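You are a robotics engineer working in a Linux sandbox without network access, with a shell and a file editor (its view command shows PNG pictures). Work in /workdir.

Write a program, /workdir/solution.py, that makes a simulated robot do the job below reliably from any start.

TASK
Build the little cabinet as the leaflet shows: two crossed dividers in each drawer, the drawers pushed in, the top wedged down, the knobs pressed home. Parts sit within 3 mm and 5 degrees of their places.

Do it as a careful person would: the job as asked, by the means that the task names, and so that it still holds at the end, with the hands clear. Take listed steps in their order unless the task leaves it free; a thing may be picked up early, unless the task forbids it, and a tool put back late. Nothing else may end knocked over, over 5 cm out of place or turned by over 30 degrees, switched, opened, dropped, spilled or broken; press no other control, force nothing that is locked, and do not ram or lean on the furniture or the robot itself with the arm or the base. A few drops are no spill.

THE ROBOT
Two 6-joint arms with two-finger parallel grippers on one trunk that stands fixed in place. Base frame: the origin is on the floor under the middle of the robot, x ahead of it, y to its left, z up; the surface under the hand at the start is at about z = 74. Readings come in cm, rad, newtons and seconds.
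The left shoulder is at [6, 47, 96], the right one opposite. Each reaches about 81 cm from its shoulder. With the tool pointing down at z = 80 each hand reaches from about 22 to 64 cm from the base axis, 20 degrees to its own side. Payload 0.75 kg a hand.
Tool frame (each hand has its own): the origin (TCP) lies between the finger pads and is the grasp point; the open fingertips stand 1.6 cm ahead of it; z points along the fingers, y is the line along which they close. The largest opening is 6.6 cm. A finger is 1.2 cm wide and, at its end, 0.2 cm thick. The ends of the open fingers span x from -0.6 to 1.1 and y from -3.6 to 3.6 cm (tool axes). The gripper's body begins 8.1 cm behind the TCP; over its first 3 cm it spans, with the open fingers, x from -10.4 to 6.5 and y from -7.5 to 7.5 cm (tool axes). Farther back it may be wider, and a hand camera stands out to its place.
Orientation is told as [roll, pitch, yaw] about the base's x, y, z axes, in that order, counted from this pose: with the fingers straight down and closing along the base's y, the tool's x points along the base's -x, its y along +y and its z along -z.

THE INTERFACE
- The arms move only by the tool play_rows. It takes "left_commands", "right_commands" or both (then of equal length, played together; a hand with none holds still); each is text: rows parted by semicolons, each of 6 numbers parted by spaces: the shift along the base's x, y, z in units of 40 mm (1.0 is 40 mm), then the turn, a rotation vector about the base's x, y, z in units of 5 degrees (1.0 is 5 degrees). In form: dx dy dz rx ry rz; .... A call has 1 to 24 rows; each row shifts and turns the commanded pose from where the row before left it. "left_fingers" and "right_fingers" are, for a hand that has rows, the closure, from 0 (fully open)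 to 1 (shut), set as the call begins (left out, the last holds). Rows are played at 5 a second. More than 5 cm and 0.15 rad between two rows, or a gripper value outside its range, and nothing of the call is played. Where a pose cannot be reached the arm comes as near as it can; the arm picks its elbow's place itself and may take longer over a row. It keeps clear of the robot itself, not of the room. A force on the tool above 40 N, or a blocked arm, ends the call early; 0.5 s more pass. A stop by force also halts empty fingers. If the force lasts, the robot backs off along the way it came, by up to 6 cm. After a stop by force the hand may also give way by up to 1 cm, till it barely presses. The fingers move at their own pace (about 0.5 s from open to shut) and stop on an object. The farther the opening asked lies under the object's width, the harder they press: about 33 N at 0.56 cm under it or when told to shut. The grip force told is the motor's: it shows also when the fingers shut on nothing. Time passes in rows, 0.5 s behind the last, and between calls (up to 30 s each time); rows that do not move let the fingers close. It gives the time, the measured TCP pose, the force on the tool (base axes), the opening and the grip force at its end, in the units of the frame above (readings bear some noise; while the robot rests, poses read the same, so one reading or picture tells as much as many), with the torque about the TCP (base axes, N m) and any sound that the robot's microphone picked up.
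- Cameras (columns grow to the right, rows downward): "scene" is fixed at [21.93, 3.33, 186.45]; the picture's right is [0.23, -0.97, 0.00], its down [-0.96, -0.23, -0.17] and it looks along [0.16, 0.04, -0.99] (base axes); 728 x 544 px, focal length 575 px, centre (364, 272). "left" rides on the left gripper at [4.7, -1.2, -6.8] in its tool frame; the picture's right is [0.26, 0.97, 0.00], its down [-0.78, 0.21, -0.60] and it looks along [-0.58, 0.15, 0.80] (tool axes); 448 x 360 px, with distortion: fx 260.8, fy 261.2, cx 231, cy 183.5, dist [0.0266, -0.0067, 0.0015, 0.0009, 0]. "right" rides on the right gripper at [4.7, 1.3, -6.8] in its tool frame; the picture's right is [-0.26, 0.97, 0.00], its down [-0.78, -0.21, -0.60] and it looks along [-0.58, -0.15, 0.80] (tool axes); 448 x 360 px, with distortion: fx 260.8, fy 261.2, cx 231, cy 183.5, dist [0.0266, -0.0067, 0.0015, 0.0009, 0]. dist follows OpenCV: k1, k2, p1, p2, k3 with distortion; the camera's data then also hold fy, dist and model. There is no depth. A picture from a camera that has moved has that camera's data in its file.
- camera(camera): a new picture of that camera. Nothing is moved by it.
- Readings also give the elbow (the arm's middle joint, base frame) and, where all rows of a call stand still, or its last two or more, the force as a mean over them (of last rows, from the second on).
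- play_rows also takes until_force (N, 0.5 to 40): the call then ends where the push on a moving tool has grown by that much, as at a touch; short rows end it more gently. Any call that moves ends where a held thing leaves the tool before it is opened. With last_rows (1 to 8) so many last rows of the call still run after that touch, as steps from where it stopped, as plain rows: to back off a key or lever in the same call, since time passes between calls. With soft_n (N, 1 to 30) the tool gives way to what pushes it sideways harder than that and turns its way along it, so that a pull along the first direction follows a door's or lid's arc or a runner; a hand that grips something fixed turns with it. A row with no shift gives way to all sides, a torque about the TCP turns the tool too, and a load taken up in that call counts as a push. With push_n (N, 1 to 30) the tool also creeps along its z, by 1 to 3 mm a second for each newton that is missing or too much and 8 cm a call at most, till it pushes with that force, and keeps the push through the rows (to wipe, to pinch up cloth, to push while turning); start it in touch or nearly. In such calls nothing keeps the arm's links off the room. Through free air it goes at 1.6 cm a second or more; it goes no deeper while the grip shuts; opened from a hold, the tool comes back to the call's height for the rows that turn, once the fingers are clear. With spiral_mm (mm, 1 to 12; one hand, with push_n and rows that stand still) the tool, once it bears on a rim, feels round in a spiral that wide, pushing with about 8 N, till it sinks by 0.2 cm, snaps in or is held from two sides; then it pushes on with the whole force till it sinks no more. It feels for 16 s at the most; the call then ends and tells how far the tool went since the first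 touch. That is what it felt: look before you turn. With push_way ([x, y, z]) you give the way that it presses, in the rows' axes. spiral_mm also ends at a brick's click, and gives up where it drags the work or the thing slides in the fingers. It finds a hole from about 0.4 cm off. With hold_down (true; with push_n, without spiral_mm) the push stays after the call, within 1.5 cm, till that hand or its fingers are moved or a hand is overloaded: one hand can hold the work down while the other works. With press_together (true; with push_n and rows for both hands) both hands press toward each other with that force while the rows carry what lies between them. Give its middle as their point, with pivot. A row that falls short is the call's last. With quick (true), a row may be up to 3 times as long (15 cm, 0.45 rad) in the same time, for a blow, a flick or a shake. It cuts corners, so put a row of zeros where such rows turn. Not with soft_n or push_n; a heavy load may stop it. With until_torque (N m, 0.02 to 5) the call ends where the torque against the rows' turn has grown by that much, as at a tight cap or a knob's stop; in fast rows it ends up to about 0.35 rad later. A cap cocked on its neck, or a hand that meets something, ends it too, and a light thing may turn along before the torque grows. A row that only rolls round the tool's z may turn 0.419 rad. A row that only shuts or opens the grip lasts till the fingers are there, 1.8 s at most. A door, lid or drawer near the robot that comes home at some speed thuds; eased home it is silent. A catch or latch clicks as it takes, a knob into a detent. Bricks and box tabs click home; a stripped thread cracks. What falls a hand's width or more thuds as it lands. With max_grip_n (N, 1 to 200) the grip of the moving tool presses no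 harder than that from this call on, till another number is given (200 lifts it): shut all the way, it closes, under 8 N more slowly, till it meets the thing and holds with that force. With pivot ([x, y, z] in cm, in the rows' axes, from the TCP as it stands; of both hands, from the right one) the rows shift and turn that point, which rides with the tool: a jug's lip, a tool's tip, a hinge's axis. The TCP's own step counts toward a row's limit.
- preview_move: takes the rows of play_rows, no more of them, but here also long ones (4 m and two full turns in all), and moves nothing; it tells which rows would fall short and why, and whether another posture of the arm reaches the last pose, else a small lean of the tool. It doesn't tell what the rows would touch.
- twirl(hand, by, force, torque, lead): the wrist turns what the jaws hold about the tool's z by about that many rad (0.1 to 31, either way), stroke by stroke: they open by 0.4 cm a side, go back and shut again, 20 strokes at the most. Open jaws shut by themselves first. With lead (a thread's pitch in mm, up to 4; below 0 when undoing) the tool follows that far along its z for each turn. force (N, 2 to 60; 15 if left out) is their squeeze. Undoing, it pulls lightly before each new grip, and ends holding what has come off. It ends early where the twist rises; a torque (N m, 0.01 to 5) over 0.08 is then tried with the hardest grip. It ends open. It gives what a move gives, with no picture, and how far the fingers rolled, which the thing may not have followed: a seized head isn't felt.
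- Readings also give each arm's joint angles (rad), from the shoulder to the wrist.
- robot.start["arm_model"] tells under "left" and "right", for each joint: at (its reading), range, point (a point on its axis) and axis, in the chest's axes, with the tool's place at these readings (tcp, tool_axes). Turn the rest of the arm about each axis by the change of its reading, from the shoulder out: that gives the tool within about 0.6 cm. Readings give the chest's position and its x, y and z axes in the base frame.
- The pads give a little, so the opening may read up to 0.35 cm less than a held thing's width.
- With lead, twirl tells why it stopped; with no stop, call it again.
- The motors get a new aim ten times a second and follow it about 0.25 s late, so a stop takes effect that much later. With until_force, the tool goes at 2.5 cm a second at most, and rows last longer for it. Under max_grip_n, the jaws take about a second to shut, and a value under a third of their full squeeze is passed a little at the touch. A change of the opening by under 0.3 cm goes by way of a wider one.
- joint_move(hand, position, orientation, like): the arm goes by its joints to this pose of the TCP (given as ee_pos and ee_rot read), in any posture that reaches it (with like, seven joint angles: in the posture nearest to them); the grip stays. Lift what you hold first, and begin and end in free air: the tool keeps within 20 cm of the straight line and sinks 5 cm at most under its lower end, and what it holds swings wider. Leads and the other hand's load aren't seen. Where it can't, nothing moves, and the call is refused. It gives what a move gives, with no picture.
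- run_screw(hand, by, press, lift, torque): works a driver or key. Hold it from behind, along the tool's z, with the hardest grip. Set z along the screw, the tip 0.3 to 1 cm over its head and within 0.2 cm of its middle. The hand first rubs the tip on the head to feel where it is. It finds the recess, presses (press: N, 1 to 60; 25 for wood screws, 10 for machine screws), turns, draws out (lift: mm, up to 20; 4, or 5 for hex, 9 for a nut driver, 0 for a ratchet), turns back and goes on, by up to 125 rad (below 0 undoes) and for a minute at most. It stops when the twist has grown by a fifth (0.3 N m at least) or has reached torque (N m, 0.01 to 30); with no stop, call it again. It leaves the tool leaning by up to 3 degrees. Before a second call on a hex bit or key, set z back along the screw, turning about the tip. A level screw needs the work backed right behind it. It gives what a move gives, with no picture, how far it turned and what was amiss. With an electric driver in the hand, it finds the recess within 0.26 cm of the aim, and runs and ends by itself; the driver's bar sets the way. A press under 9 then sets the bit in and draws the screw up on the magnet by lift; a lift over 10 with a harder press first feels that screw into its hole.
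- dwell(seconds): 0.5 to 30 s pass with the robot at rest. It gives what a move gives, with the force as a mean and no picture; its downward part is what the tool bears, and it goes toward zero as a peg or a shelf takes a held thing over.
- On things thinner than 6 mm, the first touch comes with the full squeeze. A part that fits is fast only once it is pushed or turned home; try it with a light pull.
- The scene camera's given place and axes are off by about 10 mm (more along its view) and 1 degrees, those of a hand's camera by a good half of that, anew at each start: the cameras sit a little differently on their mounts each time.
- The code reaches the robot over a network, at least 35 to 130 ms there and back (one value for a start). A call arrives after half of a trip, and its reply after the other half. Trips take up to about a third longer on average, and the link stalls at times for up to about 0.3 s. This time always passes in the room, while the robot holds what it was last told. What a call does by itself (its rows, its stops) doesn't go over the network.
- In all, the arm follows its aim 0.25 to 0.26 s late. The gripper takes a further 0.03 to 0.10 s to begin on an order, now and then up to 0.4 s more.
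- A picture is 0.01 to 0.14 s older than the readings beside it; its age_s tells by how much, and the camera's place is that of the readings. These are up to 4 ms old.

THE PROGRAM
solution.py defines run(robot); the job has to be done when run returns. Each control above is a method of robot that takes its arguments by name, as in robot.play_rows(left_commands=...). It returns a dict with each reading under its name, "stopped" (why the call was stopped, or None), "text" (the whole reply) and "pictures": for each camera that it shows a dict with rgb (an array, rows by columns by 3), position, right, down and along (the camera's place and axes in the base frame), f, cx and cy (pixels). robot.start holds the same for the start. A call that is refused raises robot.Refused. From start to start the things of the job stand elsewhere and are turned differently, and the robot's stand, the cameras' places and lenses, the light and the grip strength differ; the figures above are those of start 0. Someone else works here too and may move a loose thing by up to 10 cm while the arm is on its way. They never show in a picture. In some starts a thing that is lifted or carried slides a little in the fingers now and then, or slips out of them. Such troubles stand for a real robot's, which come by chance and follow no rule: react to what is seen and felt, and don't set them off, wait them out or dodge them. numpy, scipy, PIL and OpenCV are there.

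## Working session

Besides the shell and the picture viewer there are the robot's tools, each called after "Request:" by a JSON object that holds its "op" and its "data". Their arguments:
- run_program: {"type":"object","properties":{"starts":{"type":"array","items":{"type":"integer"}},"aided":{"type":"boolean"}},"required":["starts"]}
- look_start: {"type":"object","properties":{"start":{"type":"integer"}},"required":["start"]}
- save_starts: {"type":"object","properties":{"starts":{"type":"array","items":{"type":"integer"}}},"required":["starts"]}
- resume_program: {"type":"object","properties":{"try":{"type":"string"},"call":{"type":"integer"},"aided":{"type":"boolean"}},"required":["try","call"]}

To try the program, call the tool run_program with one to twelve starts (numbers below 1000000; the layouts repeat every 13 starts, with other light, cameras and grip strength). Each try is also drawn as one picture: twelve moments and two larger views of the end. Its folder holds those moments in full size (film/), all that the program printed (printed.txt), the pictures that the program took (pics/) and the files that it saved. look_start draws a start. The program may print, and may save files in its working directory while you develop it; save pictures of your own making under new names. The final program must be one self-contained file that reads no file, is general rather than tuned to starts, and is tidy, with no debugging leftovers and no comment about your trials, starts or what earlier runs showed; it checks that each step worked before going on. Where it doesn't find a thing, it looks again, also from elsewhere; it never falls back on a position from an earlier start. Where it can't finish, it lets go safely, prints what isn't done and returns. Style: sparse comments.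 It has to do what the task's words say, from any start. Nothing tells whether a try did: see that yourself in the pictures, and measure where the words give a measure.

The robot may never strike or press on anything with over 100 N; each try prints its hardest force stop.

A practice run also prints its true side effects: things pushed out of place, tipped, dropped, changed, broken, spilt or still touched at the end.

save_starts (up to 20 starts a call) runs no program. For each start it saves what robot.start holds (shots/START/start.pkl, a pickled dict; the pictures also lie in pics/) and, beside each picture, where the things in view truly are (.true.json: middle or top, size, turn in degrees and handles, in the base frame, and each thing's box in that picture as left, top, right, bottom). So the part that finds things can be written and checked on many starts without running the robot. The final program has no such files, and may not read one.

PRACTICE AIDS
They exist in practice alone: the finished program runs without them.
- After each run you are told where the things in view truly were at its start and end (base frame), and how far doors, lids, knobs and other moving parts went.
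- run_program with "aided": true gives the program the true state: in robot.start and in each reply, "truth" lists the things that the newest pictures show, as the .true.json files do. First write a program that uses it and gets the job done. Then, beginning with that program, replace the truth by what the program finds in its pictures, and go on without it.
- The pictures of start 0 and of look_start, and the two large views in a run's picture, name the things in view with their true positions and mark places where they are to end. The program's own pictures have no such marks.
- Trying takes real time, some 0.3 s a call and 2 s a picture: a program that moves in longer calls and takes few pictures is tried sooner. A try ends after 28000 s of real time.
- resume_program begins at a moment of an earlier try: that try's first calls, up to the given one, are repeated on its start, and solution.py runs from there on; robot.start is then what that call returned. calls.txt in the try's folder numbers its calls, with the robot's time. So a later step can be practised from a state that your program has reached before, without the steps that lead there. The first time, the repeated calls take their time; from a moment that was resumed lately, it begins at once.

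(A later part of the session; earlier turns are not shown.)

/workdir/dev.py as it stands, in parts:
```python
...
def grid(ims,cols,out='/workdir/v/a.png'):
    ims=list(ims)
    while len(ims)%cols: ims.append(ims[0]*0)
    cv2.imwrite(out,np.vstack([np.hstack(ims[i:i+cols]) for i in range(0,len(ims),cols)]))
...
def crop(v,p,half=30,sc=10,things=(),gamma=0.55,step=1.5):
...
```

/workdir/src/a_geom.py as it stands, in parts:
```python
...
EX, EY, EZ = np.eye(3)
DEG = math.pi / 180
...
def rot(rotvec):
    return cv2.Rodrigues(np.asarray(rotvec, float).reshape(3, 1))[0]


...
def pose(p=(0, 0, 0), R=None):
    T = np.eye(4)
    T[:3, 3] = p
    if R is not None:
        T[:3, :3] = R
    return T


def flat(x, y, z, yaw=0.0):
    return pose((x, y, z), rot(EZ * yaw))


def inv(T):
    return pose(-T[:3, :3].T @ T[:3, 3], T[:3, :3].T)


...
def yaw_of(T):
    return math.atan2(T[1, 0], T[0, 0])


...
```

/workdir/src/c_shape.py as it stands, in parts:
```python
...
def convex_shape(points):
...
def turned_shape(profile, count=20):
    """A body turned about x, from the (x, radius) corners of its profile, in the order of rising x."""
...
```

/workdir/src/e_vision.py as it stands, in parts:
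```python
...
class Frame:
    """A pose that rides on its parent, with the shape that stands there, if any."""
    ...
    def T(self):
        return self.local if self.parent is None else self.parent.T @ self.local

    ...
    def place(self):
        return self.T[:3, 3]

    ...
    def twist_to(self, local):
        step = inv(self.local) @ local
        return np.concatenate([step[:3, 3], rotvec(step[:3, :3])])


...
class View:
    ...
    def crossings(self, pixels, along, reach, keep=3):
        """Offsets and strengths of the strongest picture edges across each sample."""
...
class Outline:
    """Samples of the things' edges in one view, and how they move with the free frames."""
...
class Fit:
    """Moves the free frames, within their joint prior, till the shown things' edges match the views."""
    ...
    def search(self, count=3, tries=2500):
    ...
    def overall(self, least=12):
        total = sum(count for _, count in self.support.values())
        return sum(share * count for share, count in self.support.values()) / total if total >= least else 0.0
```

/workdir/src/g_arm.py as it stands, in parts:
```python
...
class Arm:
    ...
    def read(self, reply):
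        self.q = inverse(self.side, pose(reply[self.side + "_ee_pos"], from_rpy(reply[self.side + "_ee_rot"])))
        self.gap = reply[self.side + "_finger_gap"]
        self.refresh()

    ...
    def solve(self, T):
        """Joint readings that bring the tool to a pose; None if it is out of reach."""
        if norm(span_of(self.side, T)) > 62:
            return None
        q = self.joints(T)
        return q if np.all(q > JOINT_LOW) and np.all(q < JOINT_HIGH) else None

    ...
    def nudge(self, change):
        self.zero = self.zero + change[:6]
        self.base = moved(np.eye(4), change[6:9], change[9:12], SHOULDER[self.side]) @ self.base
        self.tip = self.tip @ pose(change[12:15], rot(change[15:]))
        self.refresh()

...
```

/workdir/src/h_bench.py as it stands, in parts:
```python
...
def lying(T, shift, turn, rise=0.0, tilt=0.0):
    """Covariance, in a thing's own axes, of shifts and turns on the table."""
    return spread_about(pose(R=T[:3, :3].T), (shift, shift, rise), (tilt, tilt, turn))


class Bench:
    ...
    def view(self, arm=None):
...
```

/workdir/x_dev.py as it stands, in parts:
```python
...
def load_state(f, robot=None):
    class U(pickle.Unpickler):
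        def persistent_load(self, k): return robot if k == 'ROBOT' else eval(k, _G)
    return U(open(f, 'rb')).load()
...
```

View /workdir/v/a.png

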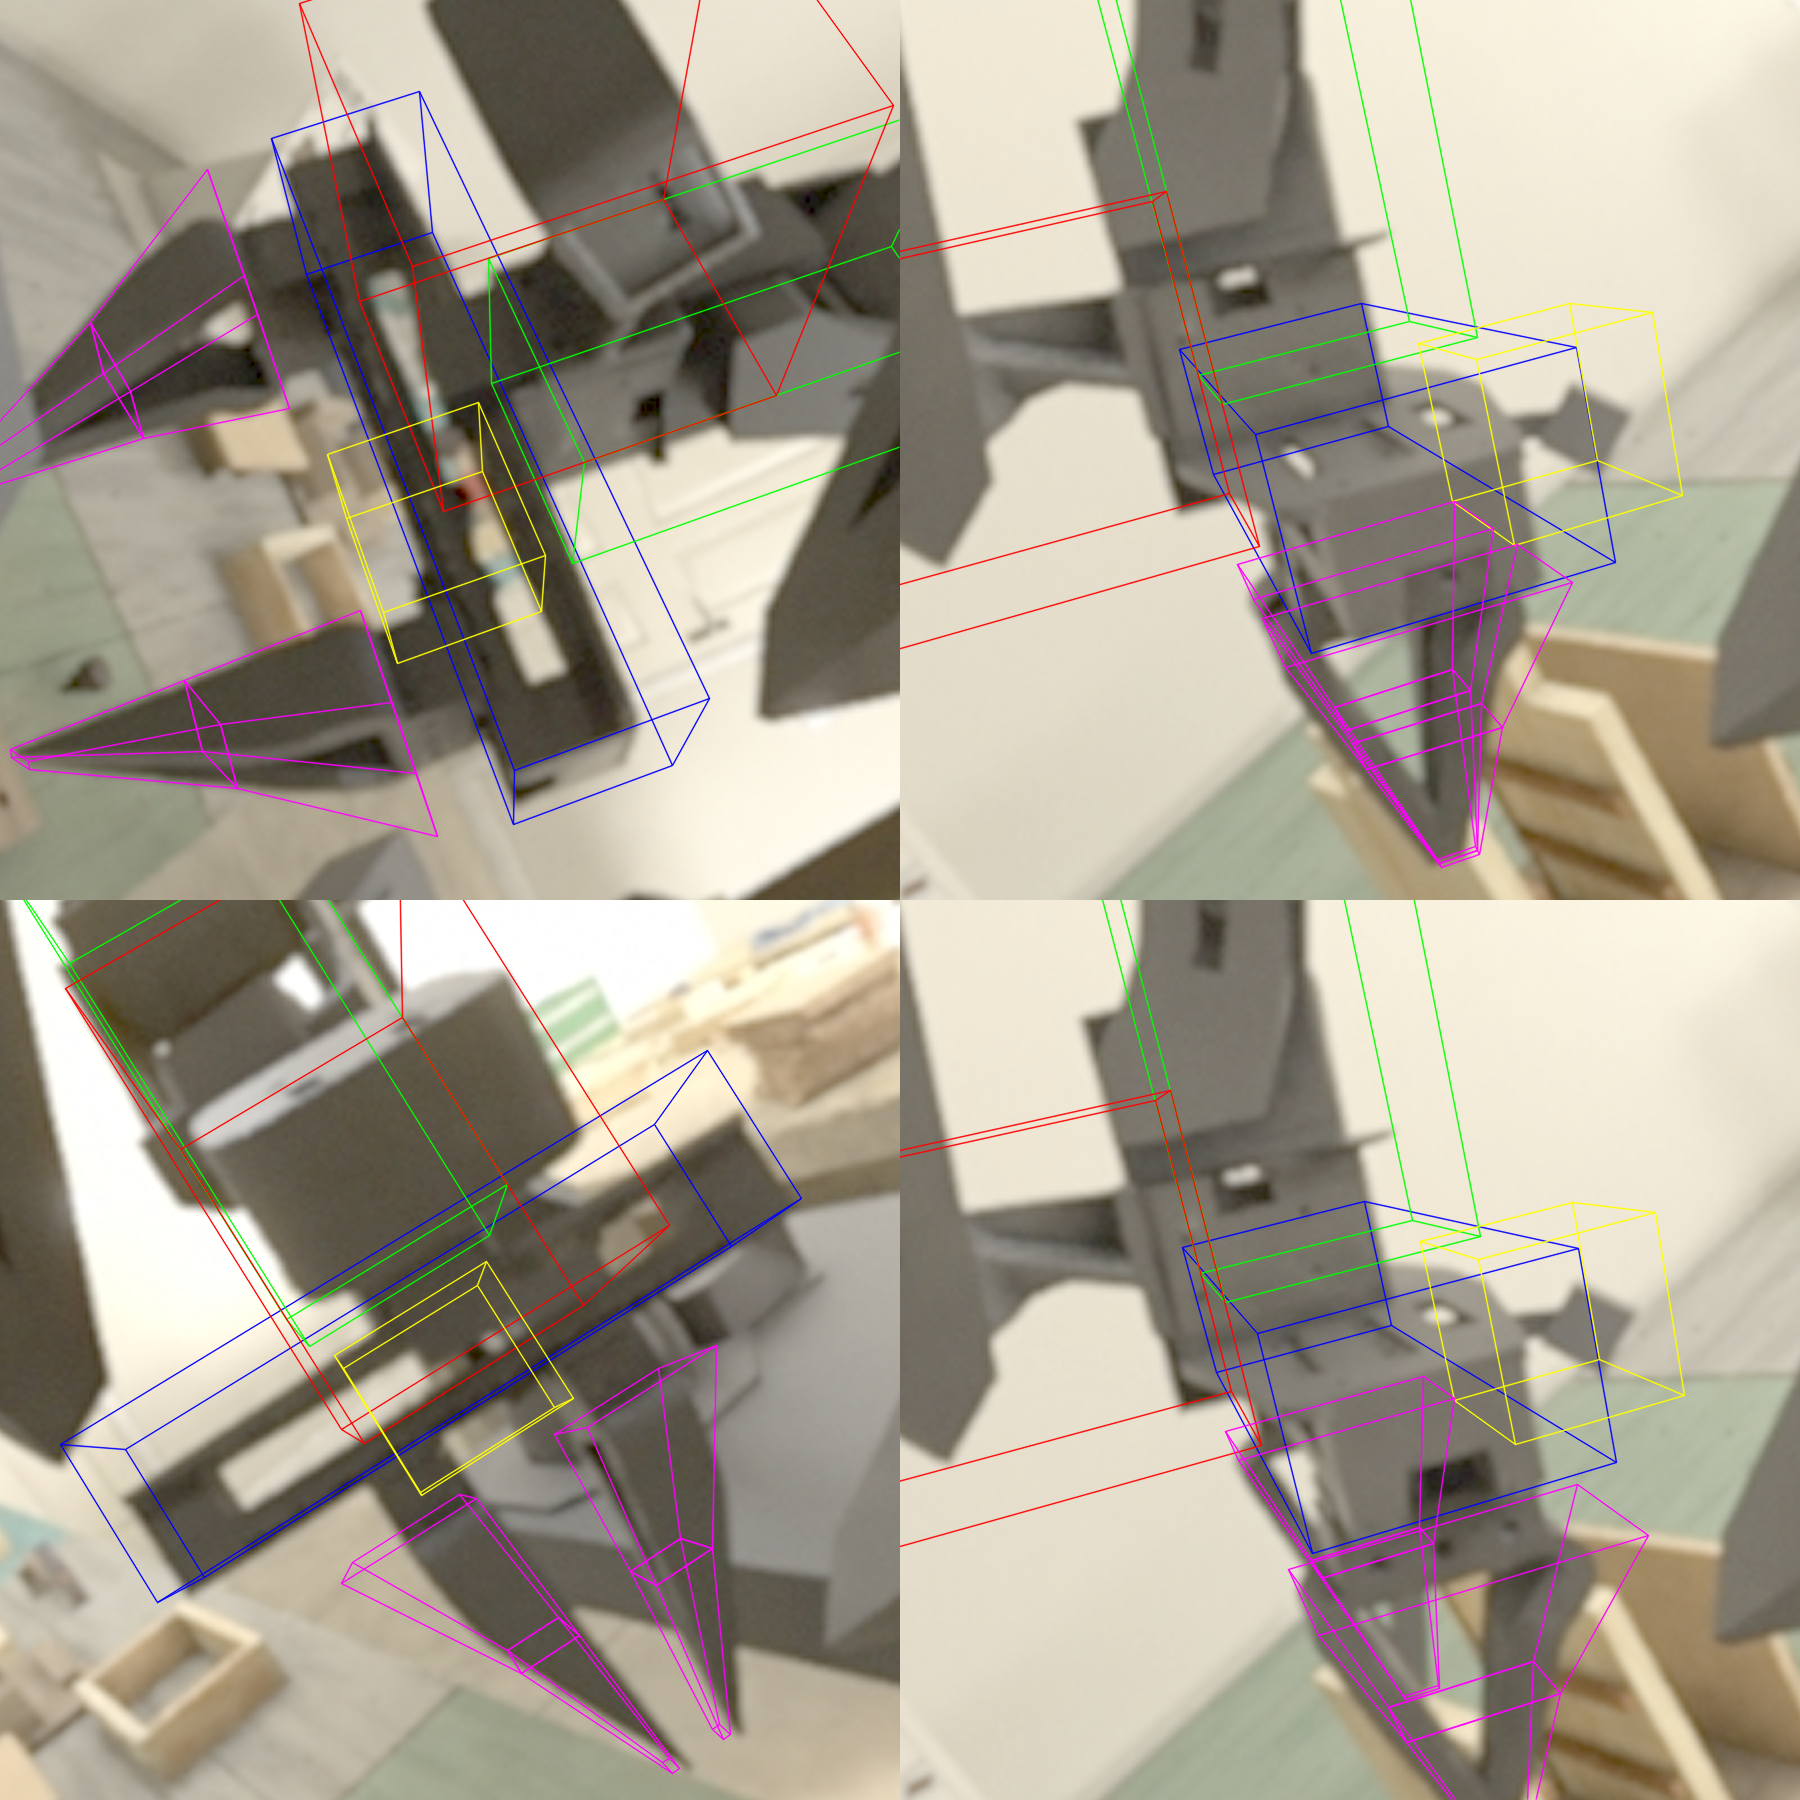

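```bash
cd /workdir && cat > dims.py <<'E'
exec(open('/workdir/dev.py').read())
from scipy.spatial import cKDTree
def fit_dims(cases,make,p0,sig,rounds=(4,3,2,2,1.5),step=2.5):
    """cases: (view, thing, others, prior). make(p, thing)-> Shape"""
    p=np.array(p0,float);p0=p.copy();W0=np.diag(1/np.array(sig,float)**2*np.ones(len(p)))
    origin=[c[1].local for c in cases]
    for reach in rounds:
        H=W0.copy();g=W0@(p0-p);parts=[]
        shapes=lambda q:{k:make(q,k) for k in {c[1].name for c in cases}}
        S0=shapes(p);SK=[shapes(p+0.02*e) for e in np.eye(len(p))]
        for (v,t,others,prior),org in zip(cases,origin):
            t.shape=S0[t.name];o=Outline(v,[t],[t]+others,[t],step)
            if len(o.pixels)<5: parts.append(None);continue
            off,st=o.view.crossings(o.pixels,o.along,int(reach+0.5))
            w=np.clip((st-1.5)/9,0,1)/(1+(off/(0.5*reach))**2)**2;k=w.argmax(1);r=np.arange(len(k));w=w[r,k];off=off[r,k].clip(-9,9)
            n=o.along[:,::-1]*(-1,1);J=[]
            for S in SK:
                t.shape=S[t.name];o2=Outline(v,[t],[t],(),0.8)
                f=lambda o:np.c_[o.pixels,3*(o.along[:,0]**2-o.along[:,1]**2),6*o.along[:,0]*o.along[:,1],o.points*10]
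                d,i=cKDTree(f(o2)).query(f(o));J.append(np.where(d<2,np.sum((o2.pixels[i]-o.pixels)*n,1)/0.02,0))
            t.shape=S0[t.name];J=np.array(J).T;A=o.across;Wp=np.linalg.inv(prior)
            Haa=A.T@(A*w[:,None])+Wp;Hap=A.T@(J*w[:,None]);ga=A.T@(w*off)+Wp@t.twist_to(org)
            H+=J.T@(J*w[:,None])-Hap.T@np.linalg.solve(Haa,Hap);g+=J.T@(w*off)-Hap.T@np.linalg.solve(Haa,ga)
            parts.append((Haa,Hap,ga))
        d=np.linalg.solve(H,g);p+=d
        for c,pt in zip(cases,parts):
            if pt: c[1].nudge(np.linalg.solve(pt[0],pt[2]-pt[1]@d))
    for c in cases: c[1].shape=make(p,c[1].name)
    print(np.round(p,3),'+-',np.sqrt(np.diag(np.linalg.inv(H))))
    return p
E
cat > t9.py <<'E'
exec(open('dims.py').read())
def wedge(p,name=None):
    L,w,h0,h1,c=p
    return convex_shape([(x,y,z) for y in(-w/2,w/2) for x,z in((-L/2,0),(-L/2,h0),(L/2-c,h1+(h0-h1)*c/L),(L/2,h1-c),(L/2,0))])
def knob(p,name=None):
    R,hh,c,rn,rc,rp,lp,H=p
    return turned_shape([(-H+lp,0),(-H+lp,R-c),(-H+lp+c,R),(-H+lp+hh,R),(-H+lp+hh,rn),(-0.1,rc),(0,rc),(0,rp),(lp,rp),(lp,0)],24)
ims=[];cases=[]
p0=[4.6,1.2,1.35,0.85,0.1]
for tag,pl in(('2_0',(47.3,-37.9,-6+180)),('2_1',(47.3,-37.9,-6+180)),('2_2',(47.3,-37.9,-6+180)),('2_0',(47.1,-33.1,-88+180)),('2_2',(47.1,-33.1,-88+180)),('0_0',(47.1,-33.1,92)),('0_1',(47.1,-33.1,92)),('0_2',(47.1,-33.1,92))):
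    j=load_state(f'runs/009_start0/s_small{tag}.pkl');v=j.views[0]
    t=Frame(flat(pl[0],pl[1],74,pl[2]*DEG),None,wedge(p0),'w')
    f=Fit([v],[t],[t],[t],lying(t.T,0.5,0.05,0.02,0.002),2).search(3,2000);print(tag,f.overall(),t.place,yaw_of(t.T)/DEG)
    cases.append((v,t,[],lying(t.T,0.3,0.05,0.03,0.003)))
fit_dims(cases,wedge,p0,0.2)
ims+=[crop(v,t.place,60,3.75,[t]) for v,t,*_ in cases[:4]]
cases=[];p0=[1.1,1.1,0.1,0.6,0.8,0.4,1.0,3.0]
for tag,pl in(('3_0',(36,-42.3)),('3_1',(36,-42.3)),('3_2',(36,-42.3)),('1_1',(51,-24)),('1_0',(51,-24)),('1_2',(51,-24))):
    j=load_state(f'runs/009_start0/s_small{tag}.pkl');v=j.views[0]
    t=Frame(pose((*pl,75.0),rot(EY*math.pi/2)),None,knob(p0),'k')
    f=Fit([v],[t],[t],[t],lying(t.T,0.5,0.001,0.02,0.002),2).search(3,2000);print(tag,f.overall(),t.place)
    cases.append((v,t,[],lying(t.T,0.3,0.001,0.15,0.003)))
p=fit_dims(cases,knob,p0,[.2]*7+[0.01]);print([c[1].place[2]-p[6] for c in cases])
ims+=[crop(v,t.place+EZ*0.5,37.5,6,[t]) for v,t,*_ in cases[:4]]
grid(ims,4)
E
python3 t9.py
```

```text
2_0 0.7029943593518663 [ 47.48 -37.33  74.  ] 174.54088893315952
2_1 0.7933993194208024 [ 47.49 -37.32  73.99] 174.95970000789848
2_2 0.7627412554740897 [ 47.44 -37.26  74.  ] 174.68341784485767
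2_0 0.7413910290664304 [ 47.2  -32.49  74.  ] 92.17819547923551
2_2 0.804546920560722 [ 47.2  -32.42  74.  ] 92.42779100084574
0_0 0.44638413220875495 [ 48.49 -32.05  74.  ] 94.81233034779893
0_1 0.8309870235783745 [ 47.05 -32.55  74.  ] 92.77248521751335
0_2 0.6113104497766713 [ 47.04 -32.58  74.  ] 93.05105443381312
[4.63 1.18 1.27 0.84 0.14] +- [0.01 0.01 0.01 0.01 0.01]
3_0 0.48111682533247874 [ 35.94 -41.84  75.  ]
3_1 0.5287372810882928 [ 36.01 -41.66  74.99]
3_2 0.4712591092608861 [ 35.99 -42.02  74.99]
1_1 0.5358383318060406 [ 50.53 -23.38  75.  ]
1_0 0.39919379640687663 [ 50.53 -23.5   75.  ]
1_2 0.3736369665368454 [ 50.51 -23.66  75.  ]
[1.09 0.98 0.02 0.66 0.72 0.38 1.15 3.  ] +- [0.01 0.01 0.01 0.04 0.01 0.01 0.01 0.01]
[np.float64(73.81726590133053), np.float64(73.88628682824962), np.float64(73.87537078756321), np.float64(73.83623580853603), np.float64(73.80261585884564), np.float64(73.84239260507505)]
```

View /workdir/v/a.png

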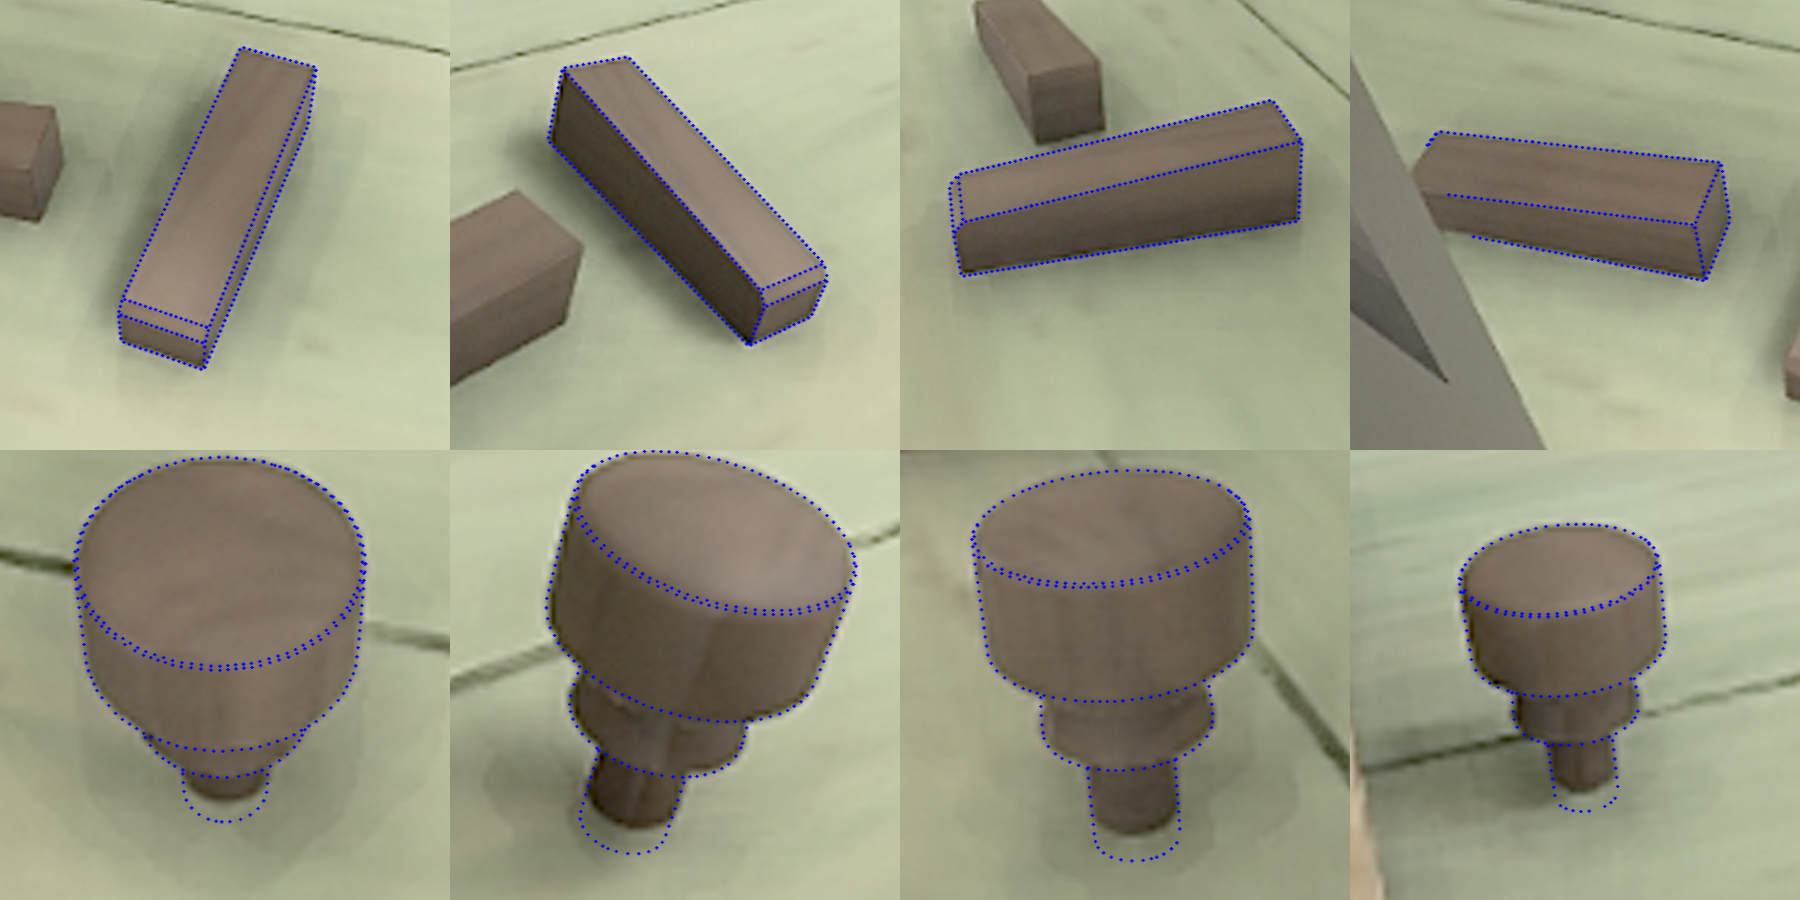

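```bash
cd /workdir && ls && wc -l src/*.py *.py && cat mk.sh && cat src/a_geom.py src/b_kin.py src/c_shape.py
```

```text
build.py
dev.py
dims.py
mk.sh
mock.py
old
pics
runs
sheet.py
shots
show.py
solution.py
src
start0
t5.py
t6.py
t7.py
t8.py
t9.py
v
x1.py
x_dev.py
   108 src/a_geom.py
    43 src/b_kin.py
   142 src/c_shape.py
    74 src/d_parts.py
   293 src/e_vision.py
   139 src/f_find.py
   150 src/g_arm.py
   266 src/h_bench.py
   110 src/i_survey.py
   104 src/j_plan.py
   166 src/k_hands.py
    61 src/l_job.py
     6 build.py
    58 dev.py
    30 dims.py
    57 mock.py
    13 sheet.py
     7 show.py
  1817 solution.py
    12 t5.py
    13 t6.py
    32 t7.py
    14 t8.py
    25 t9.py
    43 x1.py
    92 x_dev.py
  3875 total
#!/bin/bash
cd /workdir; python3 build.py $(cd src; ls *.py | sed 's/.py//') "$@"
import itertools
import math

import cv2
import numpy as np
from scipy.sparse.csgraph import dijkstra
from scipy.spatial import ConvexHull

# Lengths are in cm and angles in rad. A pose is a 4 x 4 matrix.

EX, EY, EZ = np.eye(3)
DEG = math.pi / 180
TOOL_DOWN = np.diag([-1.0, 1.0, -1.0])


def vec(*values):
    return np.array(values, float)


def unit(v):
    return v / np.linalg.norm(v)


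def norm(v):
    return float(np.linalg.norm(v))


def wrap(angle, period=2 * math.pi):
    return (angle + period / 2) % period - period / 2


def rot(rotvec):
    return cv2.Rodrigues(np.asarray(rotvec, float).reshape(3, 1))[0]


def skew(v):
    return np.cross(np.eye(3), v)


def rotvec(R):
    w = 0.5 * vec(R[2, 1] - R[1, 2], R[0, 2] - R[2, 0], R[1, 0] - R[0, 1])
    sin, cos = norm(w), 0.5 * (np.trace(R) - 1)
    if sin < 1e-7:
        return w if cos > 0 else cv2.Rodrigues(np.ascontiguousarray(R))[0].ravel()
    return w * math.atan2(sin, cos) / sin


def pose(p=(0, 0, 0), R=None):
    T = np.eye(4)
    T[:3, 3] = p
    if R is not None:
        T[:3, :3] = R
    return T


def flat(x, y, z, yaw=0.0):
    return pose((x, y, z), rot(EZ * yaw))


def inv(T):
    return pose(-T[:3, :3].T @ T[:3, 3], T[:3, :3].T)


def apply(T, points):
    return np.asarray(points, float) @ T[:3, :3].T + T[:3, 3]


def yaw_of(T):
    return math.atan2(T[1, 0], T[0, 0])


def tilt_of(T):
    return math.acos(np.clip(T[2, 2], -1, 1))


def moved(T, shift=(0, 0, 0), turn=(0, 0, 0), about=None):
    """T turned about a point (its origin if none is given) and shifted, in base axes."""
    R = rot(turn)
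    c = T[:3, 3] if about is None else np.asarray(about, float)
    return pose(c + R @ (T[:3, 3] - c) + shift, R @ T[:3, :3])


def backed(T, distance):
    return moved(T, -distance * T[:3, 2])


def between(A, B):
    """Shift and turn, in base axes, that lead from A to B."""
    return B[:3, 3] - A[:3, 3], rotvec(B[:3, :3] @ A[:3, :3].T)


def blend(A, B, share):
    shift, turn = between(A, B)
    return moved(A, shift * share, turn * share)


def from_rpy(rpy):
    return rot(EZ * rpy[2]) @ rot(EY * rpy[1]) @ rot(EX * rpy[0]) @ TOOL_DOWN


def to_rpy(R):
    M = R @ TOOL_DOWN
    return [math.atan2(M[2, 1], M[2, 2]), -math.asin(np.clip(M[2, 0], -1, 1)), math.atan2(M[1, 0], M[0, 0])]


def tool_axes(heading, lean=0.0, roll=0.0):
    """Fingers down, then leant so that they point along the heading, then rolled about themselves."""
    return rot(EZ * heading) @ rot(-EY * lean) @ TOOL_DOWN @ rot(EZ * roll)
UPPER_ARM, UPPER_BEND, FOREARM, HAND_LENGTH = math.hypot(5.955, 30.0), math.atan2(5.955, 30.0), 30.0, 19.98
SHOULDER = {"left": vec(6, 47, 96), "right": vec(6, -47, 96)}
JOINT_LOW = vec(-1.9, -1.6, 0.52, -2.9, 0.16, -3.0)
JOINT_HIGH = vec(1.9, 1.17, 2.9, 2.9, 2.1, 3.0)


def forward(side, q):
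    """Tool pose, and the point and axis of each joint."""
    R0 = rot(EZ * q[0])
    R1 = R0 @ rot(EY * (q[1] + UPPER_BEND))
    R2 = R0 @ rot(EY * (q[1] + q[2]))
    R3 = R2 @ rot(EZ * q[3])
    R4 = R3 @ rot(EY * q[4])
    shoulder = SHOULDER[side]
    elbow = shoulder + R1[:, 2] * UPPER_ARM
    wrist = elbow + R2[:, 2] * FOREARM
    T = pose(wrist + R4[:, 2] * HAND_LENGTH, R4 @ rot(EZ * q[5]))
    return (T, np.array([shoulder, shoulder, elbow, wrist, wrist, wrist]),
            np.array([EZ, R0[:, 1], R0[:, 1], R2[:, 2], R3[:, 1], R4[:, 2]]))


def span_of(side, T):
    """The way from the shoulder to the wrist."""
    return T[:3, 3] - HAND_LENGTH * T[:3, 2] - SHOULDER[side]


def inverse(side, T):
    """Joint angles with the elbow up and the wrist bent down."""
    w = span_of(side, T)
    bend = math.acos(min(1.0, (w @ w - UPPER_ARM ** 2 - FOREARM ** 2) / (2 * UPPER_ARM * FOREARM)))
    q0 = math.atan2(w[1], w[0])
    q1 = (math.atan2(math.hypot(w[0], w[1]), w[2]) - UPPER_BEND
          - math.atan2(FOREARM * math.sin(bend), UPPER_ARM + FOREARM * math.cos(bend)))
    q2 = bend + UPPER_BEND
    M = (rot(EZ * q0) @ rot(EY * (q1 + q2))).T @ T[:3, :3]
    return vec(q0, q1, q2, math.atan2(M[1, 2], M[0, 2]), math.acos(max(-1.0, min(1.0, M[2, 2]))),
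               math.atan2(M[2, 1], -M[2, 0]))


def jacobian(side, q):
    """Rows: shift of the TCP, then turn of the tool."""
    T, points, axes = forward(side, q)
    return np.vstack([np.cross(axes, T[:3, 3] - points).T, axes.T])
def box_corners(xs, ys, zs):
    return np.array(list(itertools.product(xs, ys, zs)), float)


class Shape:
    """A rigid part: the edges that a camera can see, and the convex pieces that it fills."""

    def __init__(self, solids=(), cuts=(), lines=(), pieces=()):
        self.edges, self.pieces = list(lines), [np.array(p, float) for p in pieces]
        if len(solids):
            self._carve(np.array(solids, float).reshape(-1, 3, 2), np.array(cuts, float).reshape(-1, 3, 2))
        self.ends = np.array([e[:2] for e in self.edges], float).reshape(-1, 2, 3)
        self.normals = np.array([e[2:4] for e in self.edges], float).reshape(-1, 2, 3)
        self.convex = np.array([e[4] for e in self.edges], bool)
        self.smooth = np.array([len(e) > 5 for e in self.edges], bool)
        faces = [np.unique(np.round(ConvexHull(p).equations, 5), axis=0) for p in self.pieces]
        most = max(len(f) for f in faces)
        self.faces = np.array([np.resize(f, (most, 4)) for f in faces])
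        self.corners = np.concatenate(self.pieces)
        self.low, self.high = self.corners.min(0), self.corners.max(0)
        self.middle, self.radius = (self.low + self.high) / 2, norm(self.high - self.low) / 2
        self._skins = {}

    def _carve(self, solids, cuts):
        solids, cuts = np.sort(solids, 2), np.sort(cuts, 2)
        planes = [np.unique(np.round(np.concatenate([solids, cuts])[:, a], 6)) for a in range(3)]
        mid = np.stack(np.meshgrid(*[(p[1:] + p[:-1]) / 2 for p in planes], indexing="ij"), -1)
        full = np.zeros(mid.shape[:3], bool)
        for boxes, state in ((solids, True), (cuts, False)):
            for box in boxes:
                full[np.all((mid > box[:, 0]) & (mid < box[:, 1]), -1)] = state
        for a, b, c in ((0, 1, 2), (1, 2, 0), (2, 0, 1)):
            grid = np.pad(full.transpose(a, b, c), ((0, 0), (1, 1), (1, 1)))
            for j, k in itertools.product(range(len(planes[b])), range(len(planes[c]))):
                around = [tuple(cells.ravel()) for cells in grid[:, j:j + 2, k:k + 2]]
                first = 0
                for cells, run in itertools.groupby(around):
                    last = first + len(list(run))
                    if sum(cells) in (1, 3):
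                        convex = sum(cells) == 1
                        odd = cells.index(convex)
                        ends = np.zeros((2, 3))
                        ends[:, a], ends[:, b], ends[:, c] = planes[a][[first, last]], planes[b][j], planes[c][k]
                        out = 1 if convex else -1
                        self.edges.append((*ends, np.eye(3)[b] * out * (1 - 2 * (odd // 2)),
                                           np.eye(3)[c] * out * (1 - 2 * (odd % 2)), convex))
                    first = last
        left = full.copy()
        while left.any():
            low = np.argwhere(left)[0]
            high = low + 1
            for a in range(3):
                while high[a] < full.shape[a]:
                    high[a] += 1
                    if not full[tuple(map(slice, low, high))].all():
                        high[a] -= 1
                        break
            left[tuple(map(slice, low, high))] = False
            self.pieces.append(box_corners(*[(planes[a][low[a]], planes[a][high[a]]) for a in range(3)]))

    def samples(self, eye, step):
        """Points and directions along the edges that face the eye, about `step` rad apart as seen from it."""
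        facing = np.einsum("eij,ej->ei", self.normals, eye - self.ends[:, 0]) > 0
        shown = np.where(self.convex, facing.any(1), facing.all(1)) & ~(self.smooth & facing.all(1))
        a, b = self.ends[shown, 0], self.ends[shown, 1]
        ra, rb = np.linalg.norm(a - eye, axis=1), np.linalg.norm(b - eye, axis=1)
        angle = np.arccos(np.clip(np.sum((a - eye) * (b - eye), 1) / (ra * rb), -1, 1))
        total = np.floor(np.cumsum(angle / step) + 0.5).astype(int)
        count = np.diff(total, prepend=0)
        which = np.repeat(np.arange(len(a)), count)
        share = (np.arange(len(which)) - (total - count)[which] + 0.5) / count[which]
        share = share * ra[which] / (share * ra[which] + (1 - share) * rb[which])
        way = (b - a)[which]
        outline = (facing[shown, 0] != facing[shown, 1])[which]
        return a[which] + way * share[:, None], way / np.linalg.norm(way, axis=1, keepdims=True), outline

    def hides(self, eye, points, margin=-0.006):
        """Which points lie behind or within the shape, grown by the margin."""
        ray = points - eye
        length = np.linalg.norm(ray, axis=1)
        ahead = np.clip(ray @ (self.middle - eye) / length, 0, length)
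        near = np.linalg.norm(eye + ray * (ahead / length)[:, None] - self.middle, axis=1) < self.radius + 1
        hidden = np.zeros(len(points), bool)
        if near.any():
            outside = (self.faces[..., :3] @ eye + self.faces[..., 3] - margin)[..., None]
            rate = self.faces[..., :3] @ ray[near].T
            cross = -outside / np.where(np.abs(rate) < 1e-9, 1e-9, rate)
            enter = np.where(rate <= -1e-9, cross, -np.inf).max(1)
            leave = np.where(rate > -1e-9, cross, np.inf).min(1)
            hidden[near] = np.any((enter < leave) & (leave > 0) & (enter < 1 - 0.04 / length[near]), 0)
        return hidden

    def distance(self, points):
        """A lower bound of each point's distance; negative within."""
        return (self.faces[..., :3] @ points.T + self.faces[..., 3:]).max(1).min(0)

    def skin(self, step):
        """Points spread over the surface."""
        if step not in self._skins:
            points = []
            for piece in self.pieces:
                for a, b, c in piece[ConvexHull(piece).simplices]:
                    n = max(1, math.ceil(1.5 * max(norm(a - b), norm(b - c), norm(a - c)) / step))
                    i, j = np.nonzero(np.add.outer(np.arange(n + 1), np.arange(n + 1)) <= n)
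                    points.append((np.outer(i, a) + np.outer(j, b) + np.outer(n - i - j, c)) / n)
            points = np.concatenate([self.corners] + points)
            points = points[self.distance(points) > -0.01]
            cells = np.unique(np.round(points / step), axis=0, return_index=True)[1]
            self._skins[step] = np.concatenate([self.corners[ConvexHull(self.corners).vertices], points[cells]])
        return self._skins[step]


def convex_shape(points):
    points = np.array(points, float)
    hull = ConvexHull(points)
    lines = [(*points[np.delete(corners, k)], hull.equations[face, :3], hull.equations[other, :3], True)
             for face, corners in enumerate(hull.simplices) for k, other in enumerate(hull.neighbors[face])
             if other > face and hull.equations[face, :3] @ hull.equations[other, :3] < 0.9999]
    return Shape(lines=lines, pieces=[points])


def turned_shape(profile, count=20):
    """A body turned about x, from the (x, radius) corners of its profile, in the order of rising x."""
    turns = np.arange(count + 1) * 2 * math.pi / count
    rims, facets = ([vec(0, math.cos(t), math.sin(t)) for t in turns + lag] for lag in (0, math.pi / count))
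    steps = np.diff(profile, axis=0)
    slopes = steps / np.linalg.norm(steps, axis=1, keepdims=True)

    def at(i, k):
        return EX * profile[i][0] + rims[k] * profile[i][1]

    def normal(i, k):
        return facets[k % count] * slopes[i][0] - EX * slopes[i][1]
    lines, pieces = [], []
    for i in range(1, len(profile) - 1):
        convex = slopes[i - 1][0] * slopes[i][1] - slopes[i - 1][1] * slopes[i][0] < 0
        smooth = (True,) if slopes[i - 1] @ slopes[i] > 0.8 else ()
        lines += [(at(i, k), at(i, k + 1), normal(i - 1, k), normal(i, k), convex, *smooth) for k in range(count)]
    for i in np.nonzero(steps[:, 0] > 0)[0]:
        lines += [(at(i, k), at(i + 1, k), normal(i, k - 1), normal(i, k), True, True) for k in range(count)]
        pieces.append([at(j, k) for j in (i, i + 1) for k in range(count)])
    return Shape(lines=lines, pieces=pieces)
```

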